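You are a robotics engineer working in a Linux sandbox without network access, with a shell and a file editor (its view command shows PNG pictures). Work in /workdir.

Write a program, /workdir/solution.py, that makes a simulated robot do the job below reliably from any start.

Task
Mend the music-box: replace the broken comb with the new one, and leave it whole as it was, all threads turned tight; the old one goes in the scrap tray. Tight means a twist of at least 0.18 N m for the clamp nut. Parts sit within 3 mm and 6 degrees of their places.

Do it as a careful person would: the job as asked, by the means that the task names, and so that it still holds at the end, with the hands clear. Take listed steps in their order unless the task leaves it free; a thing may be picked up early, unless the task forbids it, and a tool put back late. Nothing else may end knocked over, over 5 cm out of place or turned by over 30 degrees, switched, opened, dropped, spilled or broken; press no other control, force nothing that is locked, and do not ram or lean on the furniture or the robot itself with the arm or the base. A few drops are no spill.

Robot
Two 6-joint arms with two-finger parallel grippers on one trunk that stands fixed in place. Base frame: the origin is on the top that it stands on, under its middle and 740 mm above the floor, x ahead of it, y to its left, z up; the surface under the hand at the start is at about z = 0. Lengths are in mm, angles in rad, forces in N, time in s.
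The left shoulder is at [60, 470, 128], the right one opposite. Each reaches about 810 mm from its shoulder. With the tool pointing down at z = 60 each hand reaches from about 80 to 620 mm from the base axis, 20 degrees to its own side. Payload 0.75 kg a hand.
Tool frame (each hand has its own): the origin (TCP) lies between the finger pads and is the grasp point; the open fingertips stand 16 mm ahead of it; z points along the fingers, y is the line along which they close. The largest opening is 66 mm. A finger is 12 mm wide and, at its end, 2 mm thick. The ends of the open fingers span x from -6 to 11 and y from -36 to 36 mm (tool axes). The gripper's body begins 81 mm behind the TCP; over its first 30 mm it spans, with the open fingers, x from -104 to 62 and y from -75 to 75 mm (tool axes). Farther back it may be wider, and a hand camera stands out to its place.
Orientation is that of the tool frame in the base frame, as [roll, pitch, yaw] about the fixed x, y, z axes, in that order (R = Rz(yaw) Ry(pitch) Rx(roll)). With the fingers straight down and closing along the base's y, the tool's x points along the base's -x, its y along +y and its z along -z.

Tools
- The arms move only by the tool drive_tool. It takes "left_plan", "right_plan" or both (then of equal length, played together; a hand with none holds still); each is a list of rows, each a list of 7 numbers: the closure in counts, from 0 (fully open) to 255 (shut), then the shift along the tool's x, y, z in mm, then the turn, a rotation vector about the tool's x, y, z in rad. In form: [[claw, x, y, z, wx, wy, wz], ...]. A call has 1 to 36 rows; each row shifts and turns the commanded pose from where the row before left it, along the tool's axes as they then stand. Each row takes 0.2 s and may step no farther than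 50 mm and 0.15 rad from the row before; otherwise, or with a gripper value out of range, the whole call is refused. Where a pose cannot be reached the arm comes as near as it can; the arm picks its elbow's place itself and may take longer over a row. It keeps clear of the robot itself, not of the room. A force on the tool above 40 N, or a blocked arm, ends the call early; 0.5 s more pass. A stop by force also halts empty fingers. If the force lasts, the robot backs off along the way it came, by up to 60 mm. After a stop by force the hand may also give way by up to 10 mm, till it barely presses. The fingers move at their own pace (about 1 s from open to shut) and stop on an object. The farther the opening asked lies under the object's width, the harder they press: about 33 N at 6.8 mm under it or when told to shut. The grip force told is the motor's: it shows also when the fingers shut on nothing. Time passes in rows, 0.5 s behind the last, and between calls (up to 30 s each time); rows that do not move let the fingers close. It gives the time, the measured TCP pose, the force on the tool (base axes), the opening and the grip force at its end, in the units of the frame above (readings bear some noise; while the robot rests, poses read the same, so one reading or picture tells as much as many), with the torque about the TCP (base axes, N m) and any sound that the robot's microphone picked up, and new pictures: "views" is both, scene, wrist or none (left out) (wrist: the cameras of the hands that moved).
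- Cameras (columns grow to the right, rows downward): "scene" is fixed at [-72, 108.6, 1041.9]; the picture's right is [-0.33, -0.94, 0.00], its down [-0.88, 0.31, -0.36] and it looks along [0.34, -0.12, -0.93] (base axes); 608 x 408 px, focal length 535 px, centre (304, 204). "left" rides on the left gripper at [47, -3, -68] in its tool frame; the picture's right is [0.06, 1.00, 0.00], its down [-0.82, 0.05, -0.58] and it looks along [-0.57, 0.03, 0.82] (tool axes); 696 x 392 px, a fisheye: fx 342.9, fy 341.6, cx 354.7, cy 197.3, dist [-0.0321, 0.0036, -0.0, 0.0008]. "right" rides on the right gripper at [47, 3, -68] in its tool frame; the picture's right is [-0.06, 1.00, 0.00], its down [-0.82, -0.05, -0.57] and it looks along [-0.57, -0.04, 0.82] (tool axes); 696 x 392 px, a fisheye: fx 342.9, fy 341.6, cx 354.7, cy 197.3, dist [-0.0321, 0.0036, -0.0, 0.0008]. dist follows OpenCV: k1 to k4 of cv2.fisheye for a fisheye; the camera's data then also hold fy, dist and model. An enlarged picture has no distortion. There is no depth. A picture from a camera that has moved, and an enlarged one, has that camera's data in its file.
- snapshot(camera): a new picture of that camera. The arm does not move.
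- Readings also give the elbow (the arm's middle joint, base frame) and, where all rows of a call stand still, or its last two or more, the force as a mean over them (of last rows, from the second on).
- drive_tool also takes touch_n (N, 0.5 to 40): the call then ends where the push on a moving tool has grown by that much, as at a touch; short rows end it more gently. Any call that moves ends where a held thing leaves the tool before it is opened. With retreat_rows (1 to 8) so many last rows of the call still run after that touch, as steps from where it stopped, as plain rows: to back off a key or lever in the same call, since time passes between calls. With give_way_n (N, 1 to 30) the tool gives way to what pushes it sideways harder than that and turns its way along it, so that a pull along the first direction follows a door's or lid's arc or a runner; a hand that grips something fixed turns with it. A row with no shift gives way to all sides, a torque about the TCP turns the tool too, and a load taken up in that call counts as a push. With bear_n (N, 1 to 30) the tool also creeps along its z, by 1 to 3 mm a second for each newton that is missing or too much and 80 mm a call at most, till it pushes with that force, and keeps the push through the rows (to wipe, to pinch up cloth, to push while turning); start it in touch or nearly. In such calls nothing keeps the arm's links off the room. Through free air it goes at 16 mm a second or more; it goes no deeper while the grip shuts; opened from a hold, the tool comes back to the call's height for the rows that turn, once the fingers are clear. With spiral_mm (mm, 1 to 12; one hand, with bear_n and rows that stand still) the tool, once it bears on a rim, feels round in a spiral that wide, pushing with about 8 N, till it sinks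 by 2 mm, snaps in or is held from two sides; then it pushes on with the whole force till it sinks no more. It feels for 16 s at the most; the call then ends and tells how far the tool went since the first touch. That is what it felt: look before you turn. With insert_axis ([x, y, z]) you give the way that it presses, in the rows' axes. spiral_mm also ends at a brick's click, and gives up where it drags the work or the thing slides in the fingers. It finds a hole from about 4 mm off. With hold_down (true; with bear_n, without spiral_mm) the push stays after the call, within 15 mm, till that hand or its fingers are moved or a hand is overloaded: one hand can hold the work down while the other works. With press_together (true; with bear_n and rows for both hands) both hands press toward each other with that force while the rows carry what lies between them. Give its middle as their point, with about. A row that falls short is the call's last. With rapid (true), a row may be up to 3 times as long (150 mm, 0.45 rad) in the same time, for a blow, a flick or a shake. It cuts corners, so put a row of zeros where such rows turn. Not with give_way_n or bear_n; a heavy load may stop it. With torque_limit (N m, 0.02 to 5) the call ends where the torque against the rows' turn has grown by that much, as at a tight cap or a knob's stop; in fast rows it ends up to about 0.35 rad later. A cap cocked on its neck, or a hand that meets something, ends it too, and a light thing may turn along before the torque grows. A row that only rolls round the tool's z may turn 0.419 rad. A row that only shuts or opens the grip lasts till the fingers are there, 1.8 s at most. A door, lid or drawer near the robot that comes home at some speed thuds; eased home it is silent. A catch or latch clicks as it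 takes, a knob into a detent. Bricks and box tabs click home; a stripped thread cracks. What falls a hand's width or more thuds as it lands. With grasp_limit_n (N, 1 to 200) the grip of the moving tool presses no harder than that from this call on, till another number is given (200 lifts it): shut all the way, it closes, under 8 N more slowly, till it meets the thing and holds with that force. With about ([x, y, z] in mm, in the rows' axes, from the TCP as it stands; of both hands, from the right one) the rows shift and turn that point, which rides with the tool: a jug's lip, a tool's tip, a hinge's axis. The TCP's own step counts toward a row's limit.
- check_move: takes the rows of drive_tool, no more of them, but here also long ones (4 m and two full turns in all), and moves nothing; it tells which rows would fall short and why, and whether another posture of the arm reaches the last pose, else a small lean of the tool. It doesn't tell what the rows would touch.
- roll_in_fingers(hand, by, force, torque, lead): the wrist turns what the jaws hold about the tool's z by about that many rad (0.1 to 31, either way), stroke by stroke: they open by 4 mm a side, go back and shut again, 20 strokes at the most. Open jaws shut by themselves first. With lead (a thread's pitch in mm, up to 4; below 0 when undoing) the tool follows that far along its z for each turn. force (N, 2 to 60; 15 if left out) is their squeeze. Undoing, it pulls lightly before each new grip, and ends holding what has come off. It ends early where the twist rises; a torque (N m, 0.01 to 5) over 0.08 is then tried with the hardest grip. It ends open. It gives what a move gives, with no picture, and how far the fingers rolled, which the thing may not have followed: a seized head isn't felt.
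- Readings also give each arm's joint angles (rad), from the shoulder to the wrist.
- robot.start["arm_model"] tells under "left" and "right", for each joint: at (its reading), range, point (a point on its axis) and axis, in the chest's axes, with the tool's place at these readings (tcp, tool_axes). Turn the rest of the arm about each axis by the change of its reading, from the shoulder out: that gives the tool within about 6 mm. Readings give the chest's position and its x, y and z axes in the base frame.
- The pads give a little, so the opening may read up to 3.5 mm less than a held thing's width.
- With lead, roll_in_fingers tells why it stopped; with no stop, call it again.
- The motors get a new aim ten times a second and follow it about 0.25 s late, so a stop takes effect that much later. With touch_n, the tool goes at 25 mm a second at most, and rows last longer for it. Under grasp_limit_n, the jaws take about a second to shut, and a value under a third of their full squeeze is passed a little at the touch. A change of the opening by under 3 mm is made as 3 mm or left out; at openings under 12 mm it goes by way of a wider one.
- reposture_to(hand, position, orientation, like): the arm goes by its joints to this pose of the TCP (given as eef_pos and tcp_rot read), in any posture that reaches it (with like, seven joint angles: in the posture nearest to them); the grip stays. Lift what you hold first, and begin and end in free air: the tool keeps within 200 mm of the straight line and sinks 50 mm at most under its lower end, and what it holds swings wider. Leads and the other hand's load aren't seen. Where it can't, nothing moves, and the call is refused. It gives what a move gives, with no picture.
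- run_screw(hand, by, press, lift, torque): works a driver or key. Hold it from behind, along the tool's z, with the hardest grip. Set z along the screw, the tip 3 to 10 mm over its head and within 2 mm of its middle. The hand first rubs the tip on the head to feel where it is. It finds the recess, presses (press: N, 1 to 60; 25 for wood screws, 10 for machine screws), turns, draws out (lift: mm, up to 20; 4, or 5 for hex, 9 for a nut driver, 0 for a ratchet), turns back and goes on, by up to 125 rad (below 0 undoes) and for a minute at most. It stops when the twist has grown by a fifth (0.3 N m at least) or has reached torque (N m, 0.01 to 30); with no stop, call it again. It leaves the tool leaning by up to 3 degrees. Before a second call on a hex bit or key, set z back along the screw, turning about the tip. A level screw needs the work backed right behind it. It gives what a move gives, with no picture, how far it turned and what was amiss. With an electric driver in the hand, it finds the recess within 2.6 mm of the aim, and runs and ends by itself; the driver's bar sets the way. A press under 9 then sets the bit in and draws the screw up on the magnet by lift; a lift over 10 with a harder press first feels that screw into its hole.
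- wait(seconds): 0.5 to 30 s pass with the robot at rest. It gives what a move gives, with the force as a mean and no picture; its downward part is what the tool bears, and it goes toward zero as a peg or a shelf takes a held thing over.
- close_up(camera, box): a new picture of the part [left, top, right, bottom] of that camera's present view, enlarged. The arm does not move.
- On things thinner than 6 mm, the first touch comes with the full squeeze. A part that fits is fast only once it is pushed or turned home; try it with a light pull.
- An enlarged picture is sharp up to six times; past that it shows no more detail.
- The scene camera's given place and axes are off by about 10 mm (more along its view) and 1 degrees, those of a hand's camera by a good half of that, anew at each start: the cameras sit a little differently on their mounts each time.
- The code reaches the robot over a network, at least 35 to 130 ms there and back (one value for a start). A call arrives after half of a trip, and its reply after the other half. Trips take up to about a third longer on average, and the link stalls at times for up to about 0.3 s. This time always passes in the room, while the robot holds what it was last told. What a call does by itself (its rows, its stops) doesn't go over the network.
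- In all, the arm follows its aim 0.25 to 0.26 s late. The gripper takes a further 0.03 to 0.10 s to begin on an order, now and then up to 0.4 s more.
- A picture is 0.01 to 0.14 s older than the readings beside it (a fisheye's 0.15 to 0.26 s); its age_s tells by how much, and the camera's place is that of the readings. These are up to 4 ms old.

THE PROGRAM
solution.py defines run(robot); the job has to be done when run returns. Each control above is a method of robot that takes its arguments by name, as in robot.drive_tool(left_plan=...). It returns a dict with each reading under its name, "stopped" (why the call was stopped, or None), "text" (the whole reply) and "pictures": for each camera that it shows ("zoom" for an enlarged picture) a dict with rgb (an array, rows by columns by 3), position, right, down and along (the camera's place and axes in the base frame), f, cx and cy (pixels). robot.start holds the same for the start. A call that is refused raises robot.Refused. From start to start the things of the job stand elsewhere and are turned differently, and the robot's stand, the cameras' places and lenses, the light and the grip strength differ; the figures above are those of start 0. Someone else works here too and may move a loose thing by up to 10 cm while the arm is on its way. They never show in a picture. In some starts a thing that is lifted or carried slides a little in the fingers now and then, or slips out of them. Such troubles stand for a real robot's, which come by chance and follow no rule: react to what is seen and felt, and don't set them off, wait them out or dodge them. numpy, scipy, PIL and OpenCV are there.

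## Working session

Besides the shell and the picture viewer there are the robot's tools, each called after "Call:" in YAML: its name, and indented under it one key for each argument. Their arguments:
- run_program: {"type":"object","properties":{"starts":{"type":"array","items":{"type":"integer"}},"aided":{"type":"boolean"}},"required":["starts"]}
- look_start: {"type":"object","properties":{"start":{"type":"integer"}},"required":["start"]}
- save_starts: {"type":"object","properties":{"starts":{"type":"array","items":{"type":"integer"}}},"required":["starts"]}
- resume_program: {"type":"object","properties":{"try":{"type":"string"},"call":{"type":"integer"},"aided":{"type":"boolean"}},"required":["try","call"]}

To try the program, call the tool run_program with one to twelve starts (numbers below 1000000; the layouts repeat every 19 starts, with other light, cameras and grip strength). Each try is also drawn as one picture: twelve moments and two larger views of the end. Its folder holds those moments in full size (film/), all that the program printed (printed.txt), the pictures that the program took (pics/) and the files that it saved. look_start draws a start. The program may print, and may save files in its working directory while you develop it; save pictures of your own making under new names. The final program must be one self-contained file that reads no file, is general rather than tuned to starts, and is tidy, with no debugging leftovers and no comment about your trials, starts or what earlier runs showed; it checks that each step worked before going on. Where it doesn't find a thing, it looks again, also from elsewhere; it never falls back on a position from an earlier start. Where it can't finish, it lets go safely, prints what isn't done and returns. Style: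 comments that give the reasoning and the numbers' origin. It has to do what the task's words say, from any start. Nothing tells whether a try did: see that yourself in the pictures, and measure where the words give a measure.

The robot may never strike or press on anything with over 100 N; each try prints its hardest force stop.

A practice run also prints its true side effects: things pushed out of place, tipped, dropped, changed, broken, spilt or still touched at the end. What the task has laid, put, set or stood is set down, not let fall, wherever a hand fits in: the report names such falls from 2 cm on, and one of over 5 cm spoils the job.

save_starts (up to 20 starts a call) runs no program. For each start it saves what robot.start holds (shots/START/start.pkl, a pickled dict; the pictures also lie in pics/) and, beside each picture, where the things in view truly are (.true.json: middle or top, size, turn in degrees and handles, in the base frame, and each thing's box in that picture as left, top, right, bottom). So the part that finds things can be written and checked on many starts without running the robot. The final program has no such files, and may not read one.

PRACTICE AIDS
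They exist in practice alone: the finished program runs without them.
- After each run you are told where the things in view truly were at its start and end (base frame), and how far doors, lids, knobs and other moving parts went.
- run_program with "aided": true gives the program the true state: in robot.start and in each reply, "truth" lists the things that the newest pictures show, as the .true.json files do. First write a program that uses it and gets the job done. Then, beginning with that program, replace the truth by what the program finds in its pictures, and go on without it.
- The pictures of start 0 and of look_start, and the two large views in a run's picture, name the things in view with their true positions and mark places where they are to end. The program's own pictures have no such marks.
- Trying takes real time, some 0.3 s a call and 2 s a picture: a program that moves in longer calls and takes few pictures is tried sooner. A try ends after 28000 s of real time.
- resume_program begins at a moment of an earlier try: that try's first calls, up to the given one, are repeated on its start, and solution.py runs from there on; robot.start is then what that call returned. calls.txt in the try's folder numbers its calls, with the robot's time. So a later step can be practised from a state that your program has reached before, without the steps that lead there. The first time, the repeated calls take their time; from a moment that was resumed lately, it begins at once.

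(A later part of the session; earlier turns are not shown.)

View /workdir/runs/026_start8/film.png

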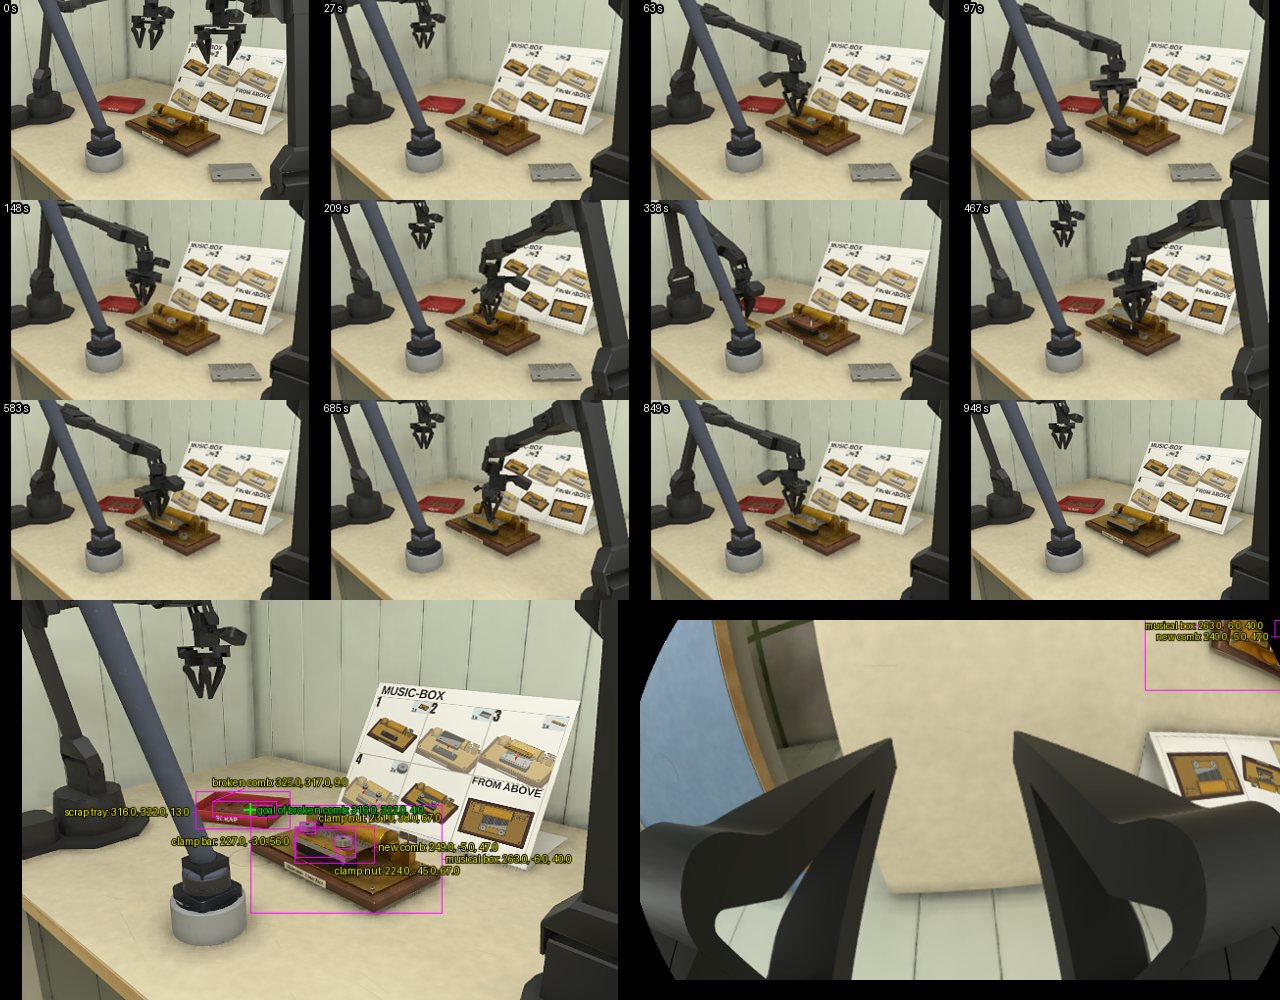

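```bash
cd /workdir && wc -l src/*.py && cat dev/build.sh && cat src/10_geometry.py src/20_vision.py
```

```text
   81 src/10_geometry.py
  326 src/20_vision.py
  216 src/30_models.py
  225 src/40_hand.py
  164 src/50_sight.py
  328 src/60_handling.py
  242 src/70_job.py
 1582 total
#!/bin/sh
# build.sh            -> real program;  build.sh dev/xN.py -> library + experiment
cd /workdir
if [ -z "$1" ]; then cat src/*.py | grep -v '^ *self\.note(' > solution.py; else cat src/*.py dev/xlib.py "$@" > solution.py; fi
python -m py_compile solution.py
import copy
import functools
import itertools
import math

import cv2
import numpy as np
from scipy.spatial.transform import Rotation


# ---------------------------------------------------------------- geometry
# Poses are 4 x 4 matrices, lengths mm, angles rad.

def pose(rot=None, pos=(0, 0, 0)):
    m = np.eye(4)
    if rot is not None:
        m[:3, :3] = rot
    m[:3, 3] = pos
    return m


def shift(x=0.0, y=0.0, z=0.0):
    return pose(pos=(x, y, z))


def turn(vector):
    return cv2.Rodrigues(np.asarray(vector, float))[0]


def turn_vector(rot):
    return Rotation.from_matrix(rot[:3, :3]).as_rotvec()


def twist(v):
    """The pose that shifts by v[:3] and turns by the rotation vector v[3:]."""
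    return pose(turn(v[3:]), v[:3])


def as_twist(m):
    return np.r_[m[:3, 3], turn_vector(m)]


def flat(x, y, heading, z=0.0):
    return twist([x, y, z, 0, 0, heading])


def inverse(m):
    return pose(m[:3, :3].T, -m[:3, :3].T @ m[:3, 3])


def apply(m, points):
    return np.asarray(points, float) @ m[:3, :3].T + m[:3, 3]


def heading_of(m):
    return math.atan2(m[1, 0], m[0, 0])


def tilt_of(m):
    return math.acos(np.clip(m[2, 2], -1, 1))


def wrap(angle):
    return (angle + math.pi) % (2 * math.pi) - math.pi


def unit(v):
    v = np.asarray(v, float)
    return v / (np.linalg.norm(v, axis=-1, keepdims=True) + 1e-12)


def levelling(m):
    """The smallest turn that sets a pose's z upright."""
    axis = np.cross(m[:3, 2], [0, 0, 1])
    return turn(unit(axis) * tilt_of(m))


def downward(pos, heading):
    """A tool pose with the fingers straight down and the tool's x (the camera's side) at that heading."""
    c, s = math.cos(heading), math.sin(heading)
    return pose([[c, s, 0], [s, -c, 0], [0, 0, -1]], pos)


# ---------------------------------------------------------------- pictures and edge fitting

# What changes from the inside of an edge to its outside. Kinds can be combined with |.
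LIGHTER, LESS_YELLOW, WARMER, LESS_RED, DARKER, YELLOWER, COOLER, REDDER = (1 << k for k in range(8))
ANY = 255


class Edges:
    """Points on a thing's edges, in its own frame, each with a direction out of the thing across that edge."""

    def __init__(self, points=(), along=(), out=(), kind=(), weight=()):
        self.points, self.along, self.out = (np.reshape(a, (-1, 3)).astype(float) for a in (points, along, out))
        self.kind = np.array(kind, int)
        self.weight = np.array(weight, float)

    def columns(self):
        return self.points, self.along, self.out, self.kind, self.weight

    def __len__(self):
        return len(self.kind)

    def __add__(self, other):
        return Edges(*(np.concatenate(pair) for pair in zip(self.columns(), other.columns())))

    def __getitem__(self, chosen):
        return Edges(*(column[chosen] for column in self.columns()))

    def moved(self, m, trust=1.0):
        return Edges(apply(m, self.points), self.along @ m[:3, :3].T, self.out @ m[:3, :3].T, self.kind, trust * self.weight)


def line(a, b, out, kind, pitch=4.0, weight=1.0):
    a, b = np.array(a, float), np.array(b, float)
    n = max(1, int(round(np.linalg.norm(b - a) / pitch)))
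    part = (np.arange(n)[:, None] + 0.5) / n
    return Edges(a + (b - a) * part, [unit(b - a)] * n, [out] * n, [kind] * n, [weight] * n)


def ring(x, y, z, radius, kind, n=24, weight=1.0):
    angle = np.arange(n) * 2 * math.pi / n
    out = np.column_stack([np.cos(angle), np.sin(angle), np.zeros(n)])
    return Edges([x, y, z] + radius * out, np.cross([0, 0, 1], out), out, [kind] * n, [weight] * n)


def upright(x, y, z0, z1, radius, eye, kind, pitch=2.0, weight=1.0):
    """The two sides of an upright rod."""
    side = unit([y - eye[1], eye[0] - x, 0])
    return sum((line([x, y, z0] + radius * out, [x, y, z1] + radius * out, out, kind, pitch, weight) for out in (side, -side)), Edges())


def outline(block, eye, kind, pitch=4.0, weight=1.0, rounding=0.0, top=False):
    """The outline of a block (x0, x1, y0, y1, z0, z1) seen from above, or with top the rim of its top face.

    A side that faces the eye ends in its lower edge, any other in its upper one.
    """
    edges = Edges()
    margin = rounding + 1.0
    for axis in (0, 1):
        other = 1 - axis
        for sign, place in ((-1, block[2 * axis]), (1, block[2 * axis + 1])):
            lower = (eye[axis] - place) * sign > 0 and not top
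            a, out = np.zeros(3), np.zeros(3)
            out[axis] = sign
            a[axis] = place - sign * rounding
            a[2] = block[4] + rounding if lower else block[5] - rounding
            sight = a - eye
            sight[other] = 0
            across = unit(out - unit(sight) * (out @ unit(sight)))
            a += rounding * across
            b = a.copy()
            a[other], b[other] = block[2 * other] + margin, block[2 * other + 1] - margin
            edges += line(a, b, across, kind, pitch, weight)
    return edges


def behind(points, eye, blocks):
    """Which points a block hides from the eye (slab test along each line of sight)."""
    hidden = np.zeros(len(points), bool)
    sight = eye - points
    sight = np.where(np.abs(sight) < 1e-9, 1e-9, sight)
    for block in blocks:
        a, b = (np.array(block[0::2]) - points) / sight, (np.array(block[1::2]) - points) / sight
        enter, leave = np.minimum(a, b).max(1), np.maximum(a, b).min(1)
        hidden |= (enter < leave) & (leave > 0.01) & (enter < 1)
    return hidden


def clarity(step, kind):
    """From 0 to 1: how clearly these steps in a picture's layers are those of edges of these kinds."""
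    best = np.zeros(step.shape[:-1], np.float32)
    for k in range(8):
        wanted = kind & (1 << k) > 0
        if np.any(wanted):
            best = np.maximum(best, step[..., k % 4] * np.float32(wanted if k < 4 else -1 * wanted))
    return np.minimum(best, 1)


class View:
    """One picture, with the camera's pose as far as it is known."""

    def __init__(self, picture, camera=None):
        self.picture = picture
        if camera is None:
            axes = np.column_stack([picture['right'], picture['down'], picture['along']])
            camera = pose(Rotation.from_matrix(axes).as_matrix(), picture['position'])
        self.camera = camera
        self.rgb = cv2.GaussianBlur(picture['rgb'].astype(np.float32), (0, 0), 0.7)
        r, g, b = cv2.split(self.rgb)
        total = r + g + b + 30
        # One layer for each kind of edge, scaled so that a step of 1 is a clear one.
        self.layers = cv2.merge([np.log(total) / 0.2, (b - g) / total / 0.08, (r - b) / total / 0.08, (g - r) / total / 0.08])
        self.clear = np.zeros(total.shape, np.uint8)
        self.clear[3:-3, 3:-3] = 1
        if picture.get('model') == 'fisheye':
            # The lens leaves the picture's corners black.
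            rows, columns = np.indices(total.shape)
            self.clear[np.hypot(columns - picture['cx'], rows - picture['cy']) > 335] = 0

    def pixels(self, points):
        """Where points in the camera's frame fall in the picture."""
        c = self.picture
        if c.get('model') == 'fisheye':
            radius = np.hypot(points[..., 0], points[..., 1]) + 1e-9
            angle = np.minimum(np.arctan2(radius, points[..., 2]), 1.5)
            scale = angle * np.polyval([*c['dist'][::-1], 1], angle ** 2) / radius
        else:
            scale = 1 / np.maximum(points[..., 2], 1e-3)
        return np.stack([c['cx'] + c['f'] * scale * points[..., 0],
                         c['cy'] + c.get('fy', c['f']) * scale * points[..., 1]], -1)

    def sights(self, pixels):
        """The lines of sight through pixels, in the camera's frame."""
        c = self.picture
        xy = (np.asarray(pixels, float) - [c['cx'], c['cy']]) / [c['f'], c.get('fy', c['f'])]
        if c.get('model') != 'fisheye':
            return unit(np.concatenate([xy, np.ones_like(xy[..., :1])], -1))
        bent = np.linalg.norm(xy, axis=-1, keepdims=True)
        angle = bent
        for _ in range(8):
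            angle = bent / np.polyval([*c['dist'][::-1], 1], angle ** 2)
        return np.concatenate([unit(xy) * np.sin(angle), np.cos(angle)], -1)

    def seen(self, place, points):
        return self.pixels(apply(inverse(self.camera) @ place, points))

    def eye(self, place):
        return (inverse(place) @ self.camera)[:3, 3]

    @staticmethod
    def sample(image, pixels, nearest=False):
        grid = pixels.reshape(len(pixels), -1, 2).astype(np.float32)
        values = cv2.remap(image, grid, None, cv2.INTER_NEAREST if nearest else cv2.INTER_LINEAR)
        return values.reshape(pixels.shape[:-1] + image.shape[2:])

    def shows(self, pixels):
        return self.sample(self.clear, pixels, nearest=True) > 0

    def cover(self, polygon, margin):
        """Marks a part of the picture as hidden."""
        corners = [np.round(np.clip(polygon, -3000, 3000)).astype(np.int32)]
        cv2.fillPoly(self.clear, corners, 0)
        cv2.polylines(self.clear, corners, True, 0, 2 * margin + 1)

    def copy(self):
        view = copy.copy(self)
        view.clear = self.clear.copy()
        return view

    def without(self, place, blocks):
        """The same view with a thing's blocks marked as hidden."""
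        view = self.copy()
        for block in blocks:
            # The fisheye bends straight edges, so a long block is covered piece by piece.
            cuts = np.linspace(block[0], block[1], 5)
            for piece in zip(cuts, cuts[1:]):
                corners = self.seen(place, list(itertools.product(piece, block[2:4], block[4:])))
                view.cover(cv2.convexHull(corners.astype(np.float32))[:, 0], 4)
        return view

    def visible(self, place, model):
        edges = model(self.eye(place))
        return edges[self.shows(self.seen(place, edges.points))] if len(edges) else edges

    def trace(self, place, edges):
        """The edge points' pixels and the outward normals there."""
        at = self.seen(place, edges.points)
        along = unit(self.seen(place, edges.points + 0.1 * edges.along) - at)
        normal = np.stack([-along[:, 1], along[:, 0]], -1)
        outward = self.seen(place, edges.points + 0.1 * edges.out) - at
        return at, normal * np.sign((normal * outward).sum(-1, keepdims=True))

    def contrast(self, at, normal, kind, span):
        step = self.sample(self.layers, at + span * normal) - self.sample(self.layers, at - span * normal)
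        return clarity(step, np.reshape(kind, (-1,) + (1,) * (at.ndim - 2)))

    def find_edges(self, at, normal, kind, reach):
        """How far along its normal each point's edge lies (px), and whether one was found."""
        offsets = np.arange(-reach - 1, reach + 1.01, 0.5)
        grid = at[:, None] + offsets[None, :, None] * normal[:, None]
        normals = normal[:, None]
        slope = np.linalg.norm(self.sample(self.rgb, grid + 0.75 * normals) - self.sample(self.rgb, grid - 0.75 * normals), axis=-1)
        peak = np.zeros_like(slope, bool)
        peak[:, 2:-2] = (slope[:, 2:-2] >= slope[:, 1:-3]) & (slope[:, 2:-2] > slope[:, 3:-1])
        # A slope of 7 grey levels stands out of the grain; among clear edges the nearer one is preferred.
        worth = self.contrast(grid, normals, kind, 2.0) * peak * (slope > 7) * self.shows(grid)
        best = (worth * slope ** 0.5 * np.exp(-0.5 * (offsets / reach) ** 2)).argmax(1).clip(2, len(offsets) - 3)
        rows = np.arange(len(at))
        before, here, after = (slope[rows, best + k] for k in (-1, 0, 1))
        fine = np.clip(0.25 * (before - after) / np.minimum(before - 2 * here + after, -1e-6), -0.3, 0.3)
        return offsets[best] + fine, worth[rows, best] > 0.35


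class Fit:
    """A thing's pose as fitted to pictures; share is the part of its visible edge points that were found."""

    def __init__(self, place, share=0.0, count=0, spread=(math.inf,) * 6):
        self.place, self.share, self.count, self.spread = place, share, count, np.array(spread)

    @property
    def score(self):
        """The share, marked down where little of the thing is in view."""
        return self.share * self.count / (self.count + 12)


def fit(sightings, guess, doubt, reaches=(6, 4, 3, 2, 1.5), start=None, pivot=(0, 0, 0)):
    """Fits a thing's edges to pictures by reweighted least squares, looking ever less far (px) for them.

    sightings are pairs of a view and a model; model(eye) gives the edges seen from that point. doubt is how far
    the guess may be off: shifts along the thing's own axes, and turns about them at the pivot.
    """
    doubt = np.array(doubt, float)
    nudges = np.diag([0.01] * 3 + [1e-4] * 3)
    place = guess if start is None else start
    there = shift(*pivot)
    back = inverse(there)
    for reach in reaches:
        rows = []
        for view, model in sightings:
            edges = view.visible(place, model)
            if len(edges):
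                at, normal = view.trace(place, edges)
                slopes = [((view.seen(place @ there @ twist(n) @ back, edges.points) - at) * normal).sum(1) / n.sum() for n in nudges]
                rows.append(np.column_stack([*view.find_edges(at, normal, edges.kind, reach), edges.weight, *slopes]))
        if sum(map(len, rows)) < 8:
            return Fit(place)
        rows = np.concatenate(rows)
        offset, found, worth, slopes = rows[:, 0], rows[:, 1], rows[:, 2], rows[:, 3:]
        away = as_twist(inverse(guess @ there) @ place @ there)
        miss = offset
        for _ in range(5):
            # An edge point is good to about 0.7 px; one that lies far off the others belongs to something else.
            weight = worth * found / (1 + (miss / (0.35 * reach)) ** 2) ** 2 / 0.7 ** 2
            normal_matrix = slopes.T @ (weight[:, None] * slopes) + np.diag(doubt ** -2)
            step = np.linalg.solve(normal_matrix, slopes.T @ (weight * offset) - away / doubt ** 2)
            miss = offset - slopes @ step
        place = place @ there @ twist(step) @ back
    good = found * (np.abs(miss) < 1.0)
    return Fit(place, worth @ good / worth.sum(), int(good.sum()), np.sqrt(np.diag(np.linalg.inv(normal_matrix))))


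def search(view, model, guess, shifts, span, most=3):
    """The likeliest places of a thing, best first, among these shifts of the guess along its own axes."""
    edges = model(view.eye(guess))
    normal = view.trace(guess, edges)[1]
    at = view.seen(guess, edges.points[:, None] + shifts[None])
    weight = view.shows(at) * edges.weight[:, None]
    score = (view.contrast(at, normal[:, None], edges.kind, span) * weight).sum(0) / (weight.sum(0) + 20)
    best = []
    for _ in range(most):
        k = score.argmax()
        best.append((score[k], guess @ shift(*shifts[k])))
        score[np.linalg.norm(shifts - shifts[k], axis=1) < 4] = -1
    return best


def lattice(reach, step):
    """All shifts within these reaches along x, y and z, at these steps."""
    axes = [np.arange(-(r // s), r // s + 1) * s for r, s in zip(reach, step)]
    return np.stack(np.meshgrid(*axes), -1).reshape(-1, 3)


def scan(view, model, centre, reach, headings, step, most=4):
    """The likeliest level places of a thing within reach of a point, at these headings, best first.

    The picture is redrawn as seen from above, once for each height at which the thing has edges. Moving the thing
    is then the same as sliding these maps.
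    """
    eye = view.camera[:3, 3]
    turns = [flat(*centre[:2], heading, centre[2]) for heading in headings]
    outlines = [model(apply(inverse(place), eye)).moved(pose(place[:3, :3])) for place in turns]
    outlines = [edges[::len(edges) // 200 + 1] for edges in outlines]
    inner = np.ceil(np.broadcast_to(reach, 2) / step).astype(int)
    rim = int(max(np.abs(edges.points[:, :2]).max() for edges in outlines) / step) + 1
    xs, ys = np.meshgrid(*(centre[k] + step * np.arange(-inner[k] - rim, inner[k] + rim + 1) for k in (0, 1)), indexing='ij')

    @functools.cache
    def redrawn(height):
        pixels = view.seen(np.eye(4), np.stack([xs, ys, np.full_like(xs, centre[2] + height)], -1))
        return view.sample(view.layers, pixels), cv2.erode(view.shows(pixels).astype(np.float32), np.ones((3, 3)))

    @functools.cache
    def edge_map(height, way, kind):
        layers, shown = redrawn(height)
        return clarity(np.roll(layers, (-way[0], -way[1]), (0, 1)) - np.roll(layers, way, (0, 1)), kind) * shown

    found = []
    for place, edges in zip(turns, outlines):
        total, weights = np.zeros((2, *(2 * inner + 1)), np.float32)
        cells = np.round(edges.points[:, :2] / step).astype(int) + rim
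        ways = np.round(1.6 * unit(edges.out[:, :2])).astype(int)
        for (i, j), z, way, kind, weight in zip(cells, np.round(edges.points[:, 2] / 4) * 4, ways, edges.kind, edges.weight):
            window = np.s_[i:i + total.shape[0], j:j + total.shape[1]]
            total += weight * edge_map(z, tuple(way), kind)[window]
            weights += weight * redrawn(z)[1][window]
        # A thing that is mostly out of sight counts for less.
        score = total / (0.8 * weights + 0.2 * edges.weight.sum())
        peaks = np.argwhere(score == cv2.dilate(score, np.ones((7, 7))))
        for cell in peaks[np.argsort(-score[tuple(peaks.T)])[:most]]:
            found.append((score[tuple(cell)], shift(*(cell - inner) * step) @ place))
    best = []
    for score, place in sorted(found, key=lambda f: -f[0]):
        if len(best) < most and all(np.linalg.norm(as_twist(inverse(other) @ place) / np.repeat([4 * step, 0.2], 3)) > 1 for _, other in best):
            best.append((score, place))
    return best
```

```bash
cd /workdir && cat src/30_models.py src/40_hand.py
```

```text
# ---------------------------------------------------------------- shapes
# Sizes were measured in enlarged pictures. Each thing's frame has its origin under its middle and x along its length.
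# On the box, y points from the studs to the cylinder. A block is (x0, x1, y0, y1, z0, z1).

WOOD = (-149.3, 149.3, -79.3, 79.3, 0.4, 21.2)
PLATE = (-134.3, 134.3, -67.0, 67.0, 22.0, 26.2)
BED = (-61.8, 61.8, -48.9, -22.3, 26.2, 42.0)
WORKS = [(-116, 73, 17, 64, 27, 70), (-126, 120, 31, 53, 27, 62), (88, 126, 32, 52, 62, 82)]
STUDS = (-45.0, 45.0, -39.0, -33.0, 42.0, 68.0)
SCREW_X, SCREW_Y, SCREW_TOP = 125.8, 58.1, 29.0
STUD_X, STUD_Y, STUD_TOP, STUD_RADIUS, STUD_TIP = 42.0, -36.0, 68.0, 3.0, 2.0
HOLE_RADIUS, COMB_HOLE_Y = 3.55, -21.0
TRAY, TRAY_FLOOR = (-90.0, 90.0, -65.0, 65.0, 0.0, 25.0), 4.0
BAR = (-60.0, 60.0, -11.0, 11.0, 0.0, 7.8)
NUT_RADIUS, NUT_HEIGHT, NUT_HOLE = 13.1, 14.0, 3.16
NUT = (-11.0, 11.0, -11.0, 11.0, 0.0, NUT_HEIGHT)
COMB_BACK = (-59.9, 59.9, -33.75, -8.0, 0.0, 10.0)
COMB_TEETH = (-58.15, 58.15, -12.0, 34.75, 7.0, 9.45)

# Where the parts belong on the box.
COMB_SEAT = shift(0, -15, 42)
BAR_SEAT = shift(0, STUD_Y, 52)
NUT_SEATS = {end: shift(end * STUD_X, STUD_Y, 60) for end in (-1, 1)}
# The nuts wait on the bare plate beside the bed, out of the fingers' way.
NUT_RESTS = {end: shift(end * 96, STUD_Y, PLATE[5]) for end in (-1, 1)}

# A finger's outline as its camera sees it, from the front of its root round the tip to the back of its root.
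# Tool frame, y counted from the finger's inner face.
FINGER = np.array([[15.3, 18.1, -20], [8.4, 1.45, 16], [8.4, -0.1, 16], [-1.5, -0.1, 16], [-14.2, 3.4, -18]])
TIP = 16.0


def finger_corners(gap, sign):
    return (FINGER + [0, gap / 2, 0]) * [1, sign, 1]


def finger_edges(gap):
    edges = Edges()
    for sign in (-1, 1):
        a, b, c, d, e = finger_corners(gap, sign)
        edges += line(a, b, [1, sign, 0], LIGHTER, 3) + line(b, c, [1, 0, 1], LIGHTER)
        edges += line(c, d, [0, -sign, 0], LIGHTER, 1.7) + line(d, e, [0, -sign, 0], LIGHTER, 2)
    return edges


def shrunk(block, by):
    return np.array(block) + np.tile([by, -by], 3)


class Thing:
    """A rigid thing. It stands on the table, or its holder (the box, the tray, a hand) carries it.

    edges(eye) gives its edges as seen from a point in its own frame. Its blocks hide edges behind them; its bulk is
    what a hand has to keep clear of.
    """

    blocks = ()

    def __init__(self, name):
        self.name, self.bulk = name, self.blocks
        self.holder, self.local, self.seen_by, self.lost_by = None, None, None, None

    @property
    def known(self):
        return self.local is not None and not self.lost_by and (not isinstance(self.holder, Thing) or self.holder.known)

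    @property
    def place(self):
        return self.local if self.holder is None else self.holder.place @ self.local

    @place.setter
    def place(self, place):
        self.local = place if self.holder is None else inverse(self.holder.place) @ place

    def give(self, holder, local=None):
        """Passes it to another holder, where it is or at that holder's given spot."""
        place = self.place if local is None else None
        self.holder, self.local = holder, local
        if local is None:
            self.place = place


class Box(Thing):
    blocks = [BED, *WORKS]

    def __init__(self):
        super().__init__('music-box')
        self.bulk = [*self.blocks, (*WOOD[:5], SCREW_TOP), STUDS]

    def edges(self, eye):
        edges = outline(WOOD, eye, LIGHTER, 6, rounding=3.7) + outline(PLATE, eye, LESS_YELLOW, 6) + outline(BED, eye, WARMER, weight=0.6)
        for end in (-1, 1):
            edges += ring(end * SCREW_X, -SCREW_Y, SCREW_TOP, 1.6, LIGHTER, 8) + ring(end * SCREW_X, SCREW_Y, SCREW_TOP, 1.6, LIGHTER, 8)
            edges += upright(end * STUD_X, STUD_Y, BED[5] + 1, STUD_TOP - 1.5, STUD_RADIUS, eye, ANY)
            edges += ring(end * STUD_X, STUD_Y, STUD_TOP, STUD_TIP, ANY, 8)
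        return edges


class Tray(Thing):
    def __init__(self):
        super().__init__('scrap tray')
        self.bulk = [TRAY]

    def edges(self, eye):
        return outline(TRAY, eye, LESS_RED, 6, rounding=1.0)


class Part(Thing):
    """A thing that gets picked up.

    grips are poses of the TCP in its frame, width is what the jaws read on it, and play is how far it may settle in
    them: along and about its own axes, at the fingertips.
    """

    def __init__(self, name, seat, grips, width, play):
        super().__init__(name)
        self.seat, self.grips, self.width, self.play = seat, grips, width, np.array(play)
        self.as_gripped = None

    @property
    def held(self):
        return self.holder is not None and not isinstance(self.holder, Thing)

    @property
    def raised(self):
        """How far over its seat it is, while the box holds it."""
        return self.local[2, 3] - self.seat[2, 3]

    @property
    def on_studs(self):
        return isinstance(self.holder, Box) and np.linalg.norm((self.local - self.seat)[:2, 3]) < 3 and self.local[2, 3] < STUD_TOP + 3

    @property
    def seated(self):
        return self.on_studs and self.raised < 2 and tilt_of(self.local) < 0.06

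    def holes(self, y, z):
        """With the studs in them they make no clear edges."""
        return Edges() if self.on_studs else sum((ring(end * STUD_X, y, z, HOLE_RADIUS, ANY if self.held else LIGHTER, 14) for end in (-1, 1)), Edges())


def end_grip(end, x, y, z, lean=0.0):
    """The fingers across a long part near one end, with the camera outward, so that it looks along the part."""
    return downward([end * x, y, z], 0 if end > 0 else math.pi) @ twist([0, 0, 0, 0, lean, 0])


class Comb(Part):
    """At 68 mm a comb is too wide for the jaws. But its back stands out 2 mm beyond the teeth at each end, and there it
    can be pinched, with one finger's slanting flank right up against the teeth's plate."""

    blocks = [COMB_BACK, COMB_TEETH]

    def __init__(self, name, kind):
        grips = [end_grip(end, 62.7, COMB_HOLE_Y, TIP + 1.0, 0.04) for end in (-1, 1)]
        super().__init__(name, COMB_SEAT, grips, 24.5, [1.5, 1.5, 0.7, 0.06, 0.06, 0.05])
        self.kind = kind

    def edges(self, eye):
        """The rim of its top. Its sides mirror what lies around them, so they make no edges."""
        (_, length, rear, step, _, top), (_, span, _, front, _, teeth) = self.blocks
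        kind = self.kind | (REDDER if isinstance(self.holder, Tray) else 0)
        edges = line([1 - length, rear, top], [length - 1, rear, top], [0, -1, 0], kind, 3)
        edges += line([1 - span, front, teeth], [span - 1, front, teeth], [0, 1, 0], kind, 5)
        for end in (-1, 1):
            edges += line([end * length, rear + 1, top], [end * length, step - 1, top], [end, 0, 0], kind, 2)
            edges += line([end * span, step + 1, teeth], [end * span, front - 1, teeth], [end, 0, 0], kind, 4)
        return edges + self.holes(COMB_HOLE_Y, top)


class Bar(Part):
    blocks = [BAR]

    def __init__(self):
        grips = [end_grip(end, 26, 0, TIP + 2.0) for end in (-1, 1)]
        super().__init__('clamp bar', BAR_SEAT, grips, 21.4, [1.0, 1.5, 1.0, 0.04, 0.02, 0.03])

    def edges(self, eye):
        return outline(BAR, eye, LESS_YELLOW | REDDER | DARKER, 3, top=True) + self.holes(0, BAR[5])


class Nut(Part):
    """It is taken with the camera behind the box, from where the box shows best."""

    blocks = [NUT]

    def __init__(self, end):
        grips = [downward([0, 0, TIP + 4.5], -math.pi / 2)]
        super().__init__('left nut' if end < 0 else 'right nut', NUT_SEATS[end], grips, 23.9, [2.0, 1.5, 2.5, 0.015, 0.015, 0.01])
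        self.rest = NUT_RESTS[end]

    def edges(self, eye):
        """Its knurled rim is a rougher edge than its hole."""
        rim = ring(0, 0, NUT_HEIGHT, NUT_RADIUS, ANY if self.held else WARMER, 40, 0.7)
        return rim + ring(0, 0, NUT_HEIGHT, NUT_HOLE, LIGHTER | COOLER, 18)


def model_of(thing, things):
    """A thing's edges with those of the parts on it, less what it and its neighbours hide."""
    root = thing.holder if isinstance(thing.holder, Thing) else thing
    family = [(other, np.eye(4) if other is thing else other.local if other.holder is thing else inverse(thing.place) @ other.place)
              for other in things if other is thing or other.known and root in (other, other.holder)]

    def model(eye):
        edges = thing.edges(eye)
        for part, place in family:
            if part.holder is thing:
                # Parts have play on their studs, so they count for less.
                edges += part.edges(apply(inverse(place), eye)).moved(place, 0.4)
        hidden = np.zeros(len(edges), bool)
        for part, place in family:
            back = inverse(place)
            hidden |= behind(apply(back, edges.points), apply(back, eye), [shrunk(block, 0.8) for block in part.blocks])
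        return edges[~hidden]
    return model


# ---------------------------------------------------------------- the arms

OPENING = 66.0
ROLL_LIMIT = 3.05
# The readings list seven joints, of which the third is a blank.
JOINTS = [0, 1, 3, 4, 5, 6]
# The joints stick within 5 to 14 mrad of their aim, the last one has play besides. Those that stand still while the
# hand goes down are shaken loose before a fine move, by these shares of a swing that dies away.
SHAKE = np.array([0.8, 0, 0, 1, 0, 1.7])
# How far each joint trails its aim while it moves (rad), from stepping it to and fro.
DRAG = np.array([0.0022, 0.012, 0.008, 0.0035, 0.005, 0.0015])


class Hand:
    """An arm with its gripper and camera. It takes and gives true poses, and allows for the readings' error."""

    def __init__(self, robot, side, readings):
        self.robot, self.side, self.readings = robot, side, readings
        self.sign = 1 if side == 'left' else -1
        arm = readings['arm_model'][side]
        chest = pose(np.transpose(readings['chest axes']), readings['chest position'])
        self.joint_zero = np.array(arm['at'])[JOINTS]
        self.joint_points = apply(chest, arm['point'])[JOINTS]
        self.joint_axes = unit(np.array(arm['axis']) @ chest[:3, :3].T)[JOINTS]
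        self.shoulder = self.joint_points[0, :2]
        # The camera's place on the gripper as the robot's description gives it; calibrate() refines it.
        s = self.sign
        axes = np.column_stack([[0.06 * s, 0.9982, 0], [-0.817, 0.049 * s, -0.5745], [-0.5735, 0.035 * s, 0.8185]])
        self.mount = pose(Rotation.from_matrix(axes).as_matrix(), [47, -2.8 * s, -68.1])
        self.error_turn, self.error_shift = np.eye(3), np.zeros(3)
        self.claw = 255 * (1 - self.gap / OPENING)
        self.anchored_at, self.calibrated = None, False
        self.lag = np.zeros(6)

    def reading(self, name):
        return np.array(self.readings[f'{self.side}_{name}'])

    @property
    def gap(self):
        return float(self.reading('finger_gap'))

    @property
    def read(self):
        return pose(Rotation.from_euler('xyz', self.reading('tcp_rot')).as_matrix(), self.reading('eef_pos'))

    def bearing(self, point):
        away = np.asarray(point)[:2] - self.shoulder
        return math.atan2(away[1], away[0])

    def distance(self, point):
        return np.linalg.norm(np.asarray(point)[:2] - self.shoulder)

    def error_at(self, point):
        """The readings' error sits mostly in the wrist, so it swings round the shoulder with the arm."""
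        swing = turn([0, 0, self.bearing(point)])
        return swing @ self.error_turn @ swing.T, swing @ self.error_shift

    @property
    def tool(self):
        read = self.read
        rot, pos = self.error_at(read[:3, 3])
        return pose(rot @ read[:3, :3], read[:3, 3] + pos)

    place = tool

    def as_read(self, target):
        point = target[:3, 3]
        for _ in range(3):
            rot, pos = self.error_at(point)
            point = target[:3, 3] - pos
        return pose(rot.T @ target[:3, :3], point)

    def anchor(self, seen, known):
        """Learns the readings' error from a thing that shows at one pose and is known to be at another."""
        true, read = known @ inverse(seen) @ self.tool, self.read
        swing = turn([0, 0, self.bearing(read[:3, 3])])
        self.error_turn = swing.T @ true[:3, :3] @ read[:3, :3].T @ swing
        self.error_shift = swing.T @ (true[:3, 3] - read[:3, 3])
        self.anchored_at = read

    def doubt(self):
        """How far the tool may be from where it is thought to be (mm, rad): this grows with the way since the last anchor."""
        if self.anchored_at is None:
            return 12.0, 0.06
        way = as_twist(inverse(self.anchored_at) @ self.read)
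        way = np.linalg.norm(way[:3]) + 60 * np.linalg.norm(way[3:])
        return min(0.8 + 0.04 * way, 8.0), min(0.008 + 0.00015 * way, 0.035)

    def roll_for(self, target):
        """The last joint's angle at a downward pose: 0 with the camera on the shoulder's side."""
        return wrap(heading_of(target) - self.bearing(target[:3, 3]) - math.pi)

    @staticmethod
    def reach(height):
        """How far from its shoulder the arm can hold the fingers down: its joints' model, less 10 mm for sag and error."""
        return math.sqrt(595 ** 2 - (height + 72) ** 2)

    def within_reach(self, target):
        away = target[:2, 3] - self.shoulder
        return shift(*unit(away) * min(0, self.reach(target[2, 3]) - np.linalg.norm(away))) @ target

    def strain(self, target):
        """Under 1 if the arm can work at a downward pose and 40 mm over it; the less, the easier."""
        distance = self.distance(target[:3, 3])
        return max(distance / self.reach(target[2, 3] + 40), 150 / distance, abs(self.roll_for(target)) / (ROLL_LIMIT - 0.25))

    def jacobian(self):
        """How the tool shifts and turns (base axes) with each joint."""
        link, columns = np.eye(4), []
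        changes = self.reading('joint angles')[JOINTS] - self.joint_zero
        for point, axis, change in zip(self.joint_points, self.joint_axes, changes):
            along = link[:3, :3] @ axis
            columns.append(np.r_[np.cross(along, self.read[:3, 3] - apply(link, point)), along])
            link = link @ shift(*point) @ pose(turn(axis * change)) @ shift(*-point)
        return np.transpose(columns)

    def call(self, control, **arguments):
        reply = getattr(self.robot, control)(**arguments)
        self.readings.update(reply)
        if reply.get('stopped'):
            # A stop sets the aim back to where the arm is.
            self.lag = np.zeros(6)
        return reply

    def play(self, rows, **options):
        return self.call('drive_tool', **{f'{self.side}_plan': rows}, **options)['stopped']

    def rows(self, poses, step, turn_step):
        """Rows of drive_tool that lead from the present reading through these poses, also given as read."""
        rows, here = [], self.read
        for there in poses:
            whole = inverse(here) @ there
            rotation = turn_vector(whole)
            n = max(1, math.ceil(max(np.linalg.norm(whole[:3, 3]) / step, np.linalg.norm(rotation) / turn_step)))
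            rows += [[round(self.claw), *map(float, turn(-rotation * k / n) @ whole[:3, 3] / n), *map(float, rotation / n)]
                     for k in range(n)]
            here = there
        return rows

    def drive(self, poses, step=30.0, turn_step=0.12, **options):
        """Goes through poses given as read. Returns why it was stopped, or None."""
        start, rows = self.read, self.rows(poses, step, turn_step)
        for first in range(0, len(rows), 36):
            stopped = self.play(rows[first:first + 36], **options)
            if stopped:
                return stopped
        for here, there in zip([start] + poses, poses):
            self.lag = np.clip(self.lag + self.joint_change(here, there), -DRAG, DRAG)
        return None

    def joint_change(self, here, there):
        return np.linalg.solve(self.jacobian(), np.r_[there[:3, 3] - here[:3, 3], turn_vector(there[:3, :3] @ here[:3, :3].T)])

    def with_joints(self, place, change):
        motion = self.jacobian() @ change
        return pose(turn(motion[3:]) @ place[:3, :3], place[:3, 3] + motion[:3])

    def creep(self, target, **options):
        """A short straight move. Joints that turn back are first led through their drag, or the hand would stray by 4 mm."""
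        start, end = self.read, self.as_read(target)
        change = self.joint_change(start, end)
        lead = np.where(np.abs(change) > 0.0015, DRAG * np.sign(change) - self.lag, 0)
        return self.drive([self.with_joints(start, lead), self.with_joints(end, lead)], **options)

    def nudge(self, x=0.0, y=0.0, z=0.0, **options):
        return self.drive([shift(x, y, z) @ self.read], **options)

    def way_to(self, target):
        """Poses along a long straight move. The hand rolls the way that keeps its last joint in range."""
        start = self.tool
        roll = self.roll_for(target) - self.roll_for(start) + wrap(self.bearing(target[:3, 3]) - self.bearing(start[:3, 3]))
        lean = turn_vector(turn([0, 0, -roll]) @ target[:3, :3] @ start[:3, :3].T)
        n = max(1, math.ceil(max(abs(roll) / 0.11, np.linalg.norm(target[:2, 3] - start[:2, 3]) / 20)))
        return [pose(turn([0, 0, roll * k]) @ turn(lean * k) @ start[:3, :3], (1 - k) * start[:3, 3] + k * target[:3, 3])
                for k in np.arange(n + 1) / n]

    def approach(self, target, gain=1.0):
        """A fine move in free air, good to about half a millimetre: comes down on the target from 16 mm above."""
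        end = self.read @ twist(gain * as_twist(inverse(self.read) @ self.as_read(target)))
        heights = (16, 16, 13, 10, 7.5, 5.5, 4, 2.5, 1.5, 0.5)
        swings = np.geomspace(0.026, 0.007, len(heights)) * (-1) ** np.arange(len(heights))
        path = [shift(z=z) @ self.with_joints(end, a * SHAKE) for z, a in zip(heights, swings)]
        return self.drive(path + [end])

    def roll(self, angle, rise=0.0, step=0.4, **options):
        """Turns about the fingers' axis, anticlockwise as seen from above."""
        n = max(1, math.ceil(abs(angle) / step))
        return self.play([[round(self.claw), 0, 0, -rise / n, 0, 0, -angle / n]] * n, **options)

    def feel_down(self):
        """Bears lightly on what is under the load and feels round in a spiral till it sinks."""
        self.play([[round(self.claw), 0, 0, 0, 0, 0, 0]] * 2, bear_n=4, spiral_mm=3)

    def open_to(self, gap, **options):
        self.claw = 255 * (1 - gap / OPENING)
        self.drive([self.read], **options)

    def look(self):
        """A new picture from the hand's camera. Pictures come 0.2 s late, so the arm settles first."""
        self.call('wait', seconds=0.5)
        return View(self.call('snapshot', camera=self.side)['pictures'][self.side], self.tool @ self.mount)

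    def without_fingers(self, view):
        view = view.copy()
        for sign in (-1, 1):
            a, b, c, d, e = view.seen(self.tool, finger_corners(self.gap, sign))
            # From their roots the fingers run on to the picture's side and bottom.
            far = view.picture['cx'] + sign * 400
            view.cover(np.array([a, b, c, d, e, 3 * e - 2 * d, [far, 500], [far, a[1] - 8], a + [sign * 40, -8]]), 3)
        return view

    def calibrate(self):
        """Finds where the camera sits from the outline of the fingers at two openings."""
        sightings = []
        for gap in (24.0, 50.0):
            self.open_to(gap)
            view, edges = View(self.look().picture, np.eye(4)), finger_edges(self.gap).moved(inverse(self.mount))
            sightings.append((view, lambda eye, edges=edges: edges))
        # Cameras sit off by about 3 mm across their view, 7 mm along it and a third of a degree.
        starts = search(*sightings[-1], np.eye(4), lattice((12, 12, 21), (1.5, 1.5, 3)), span=5)
        best = max((fit(sightings, np.eye(4), [3, 3, 7] + [0.006] * 3, start=start) for _, start in starts), key=lambda f: f.score)
        if best.share > 0.6:
            self.mount, self.calibrated = self.mount @ inverse(best.place), True
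```

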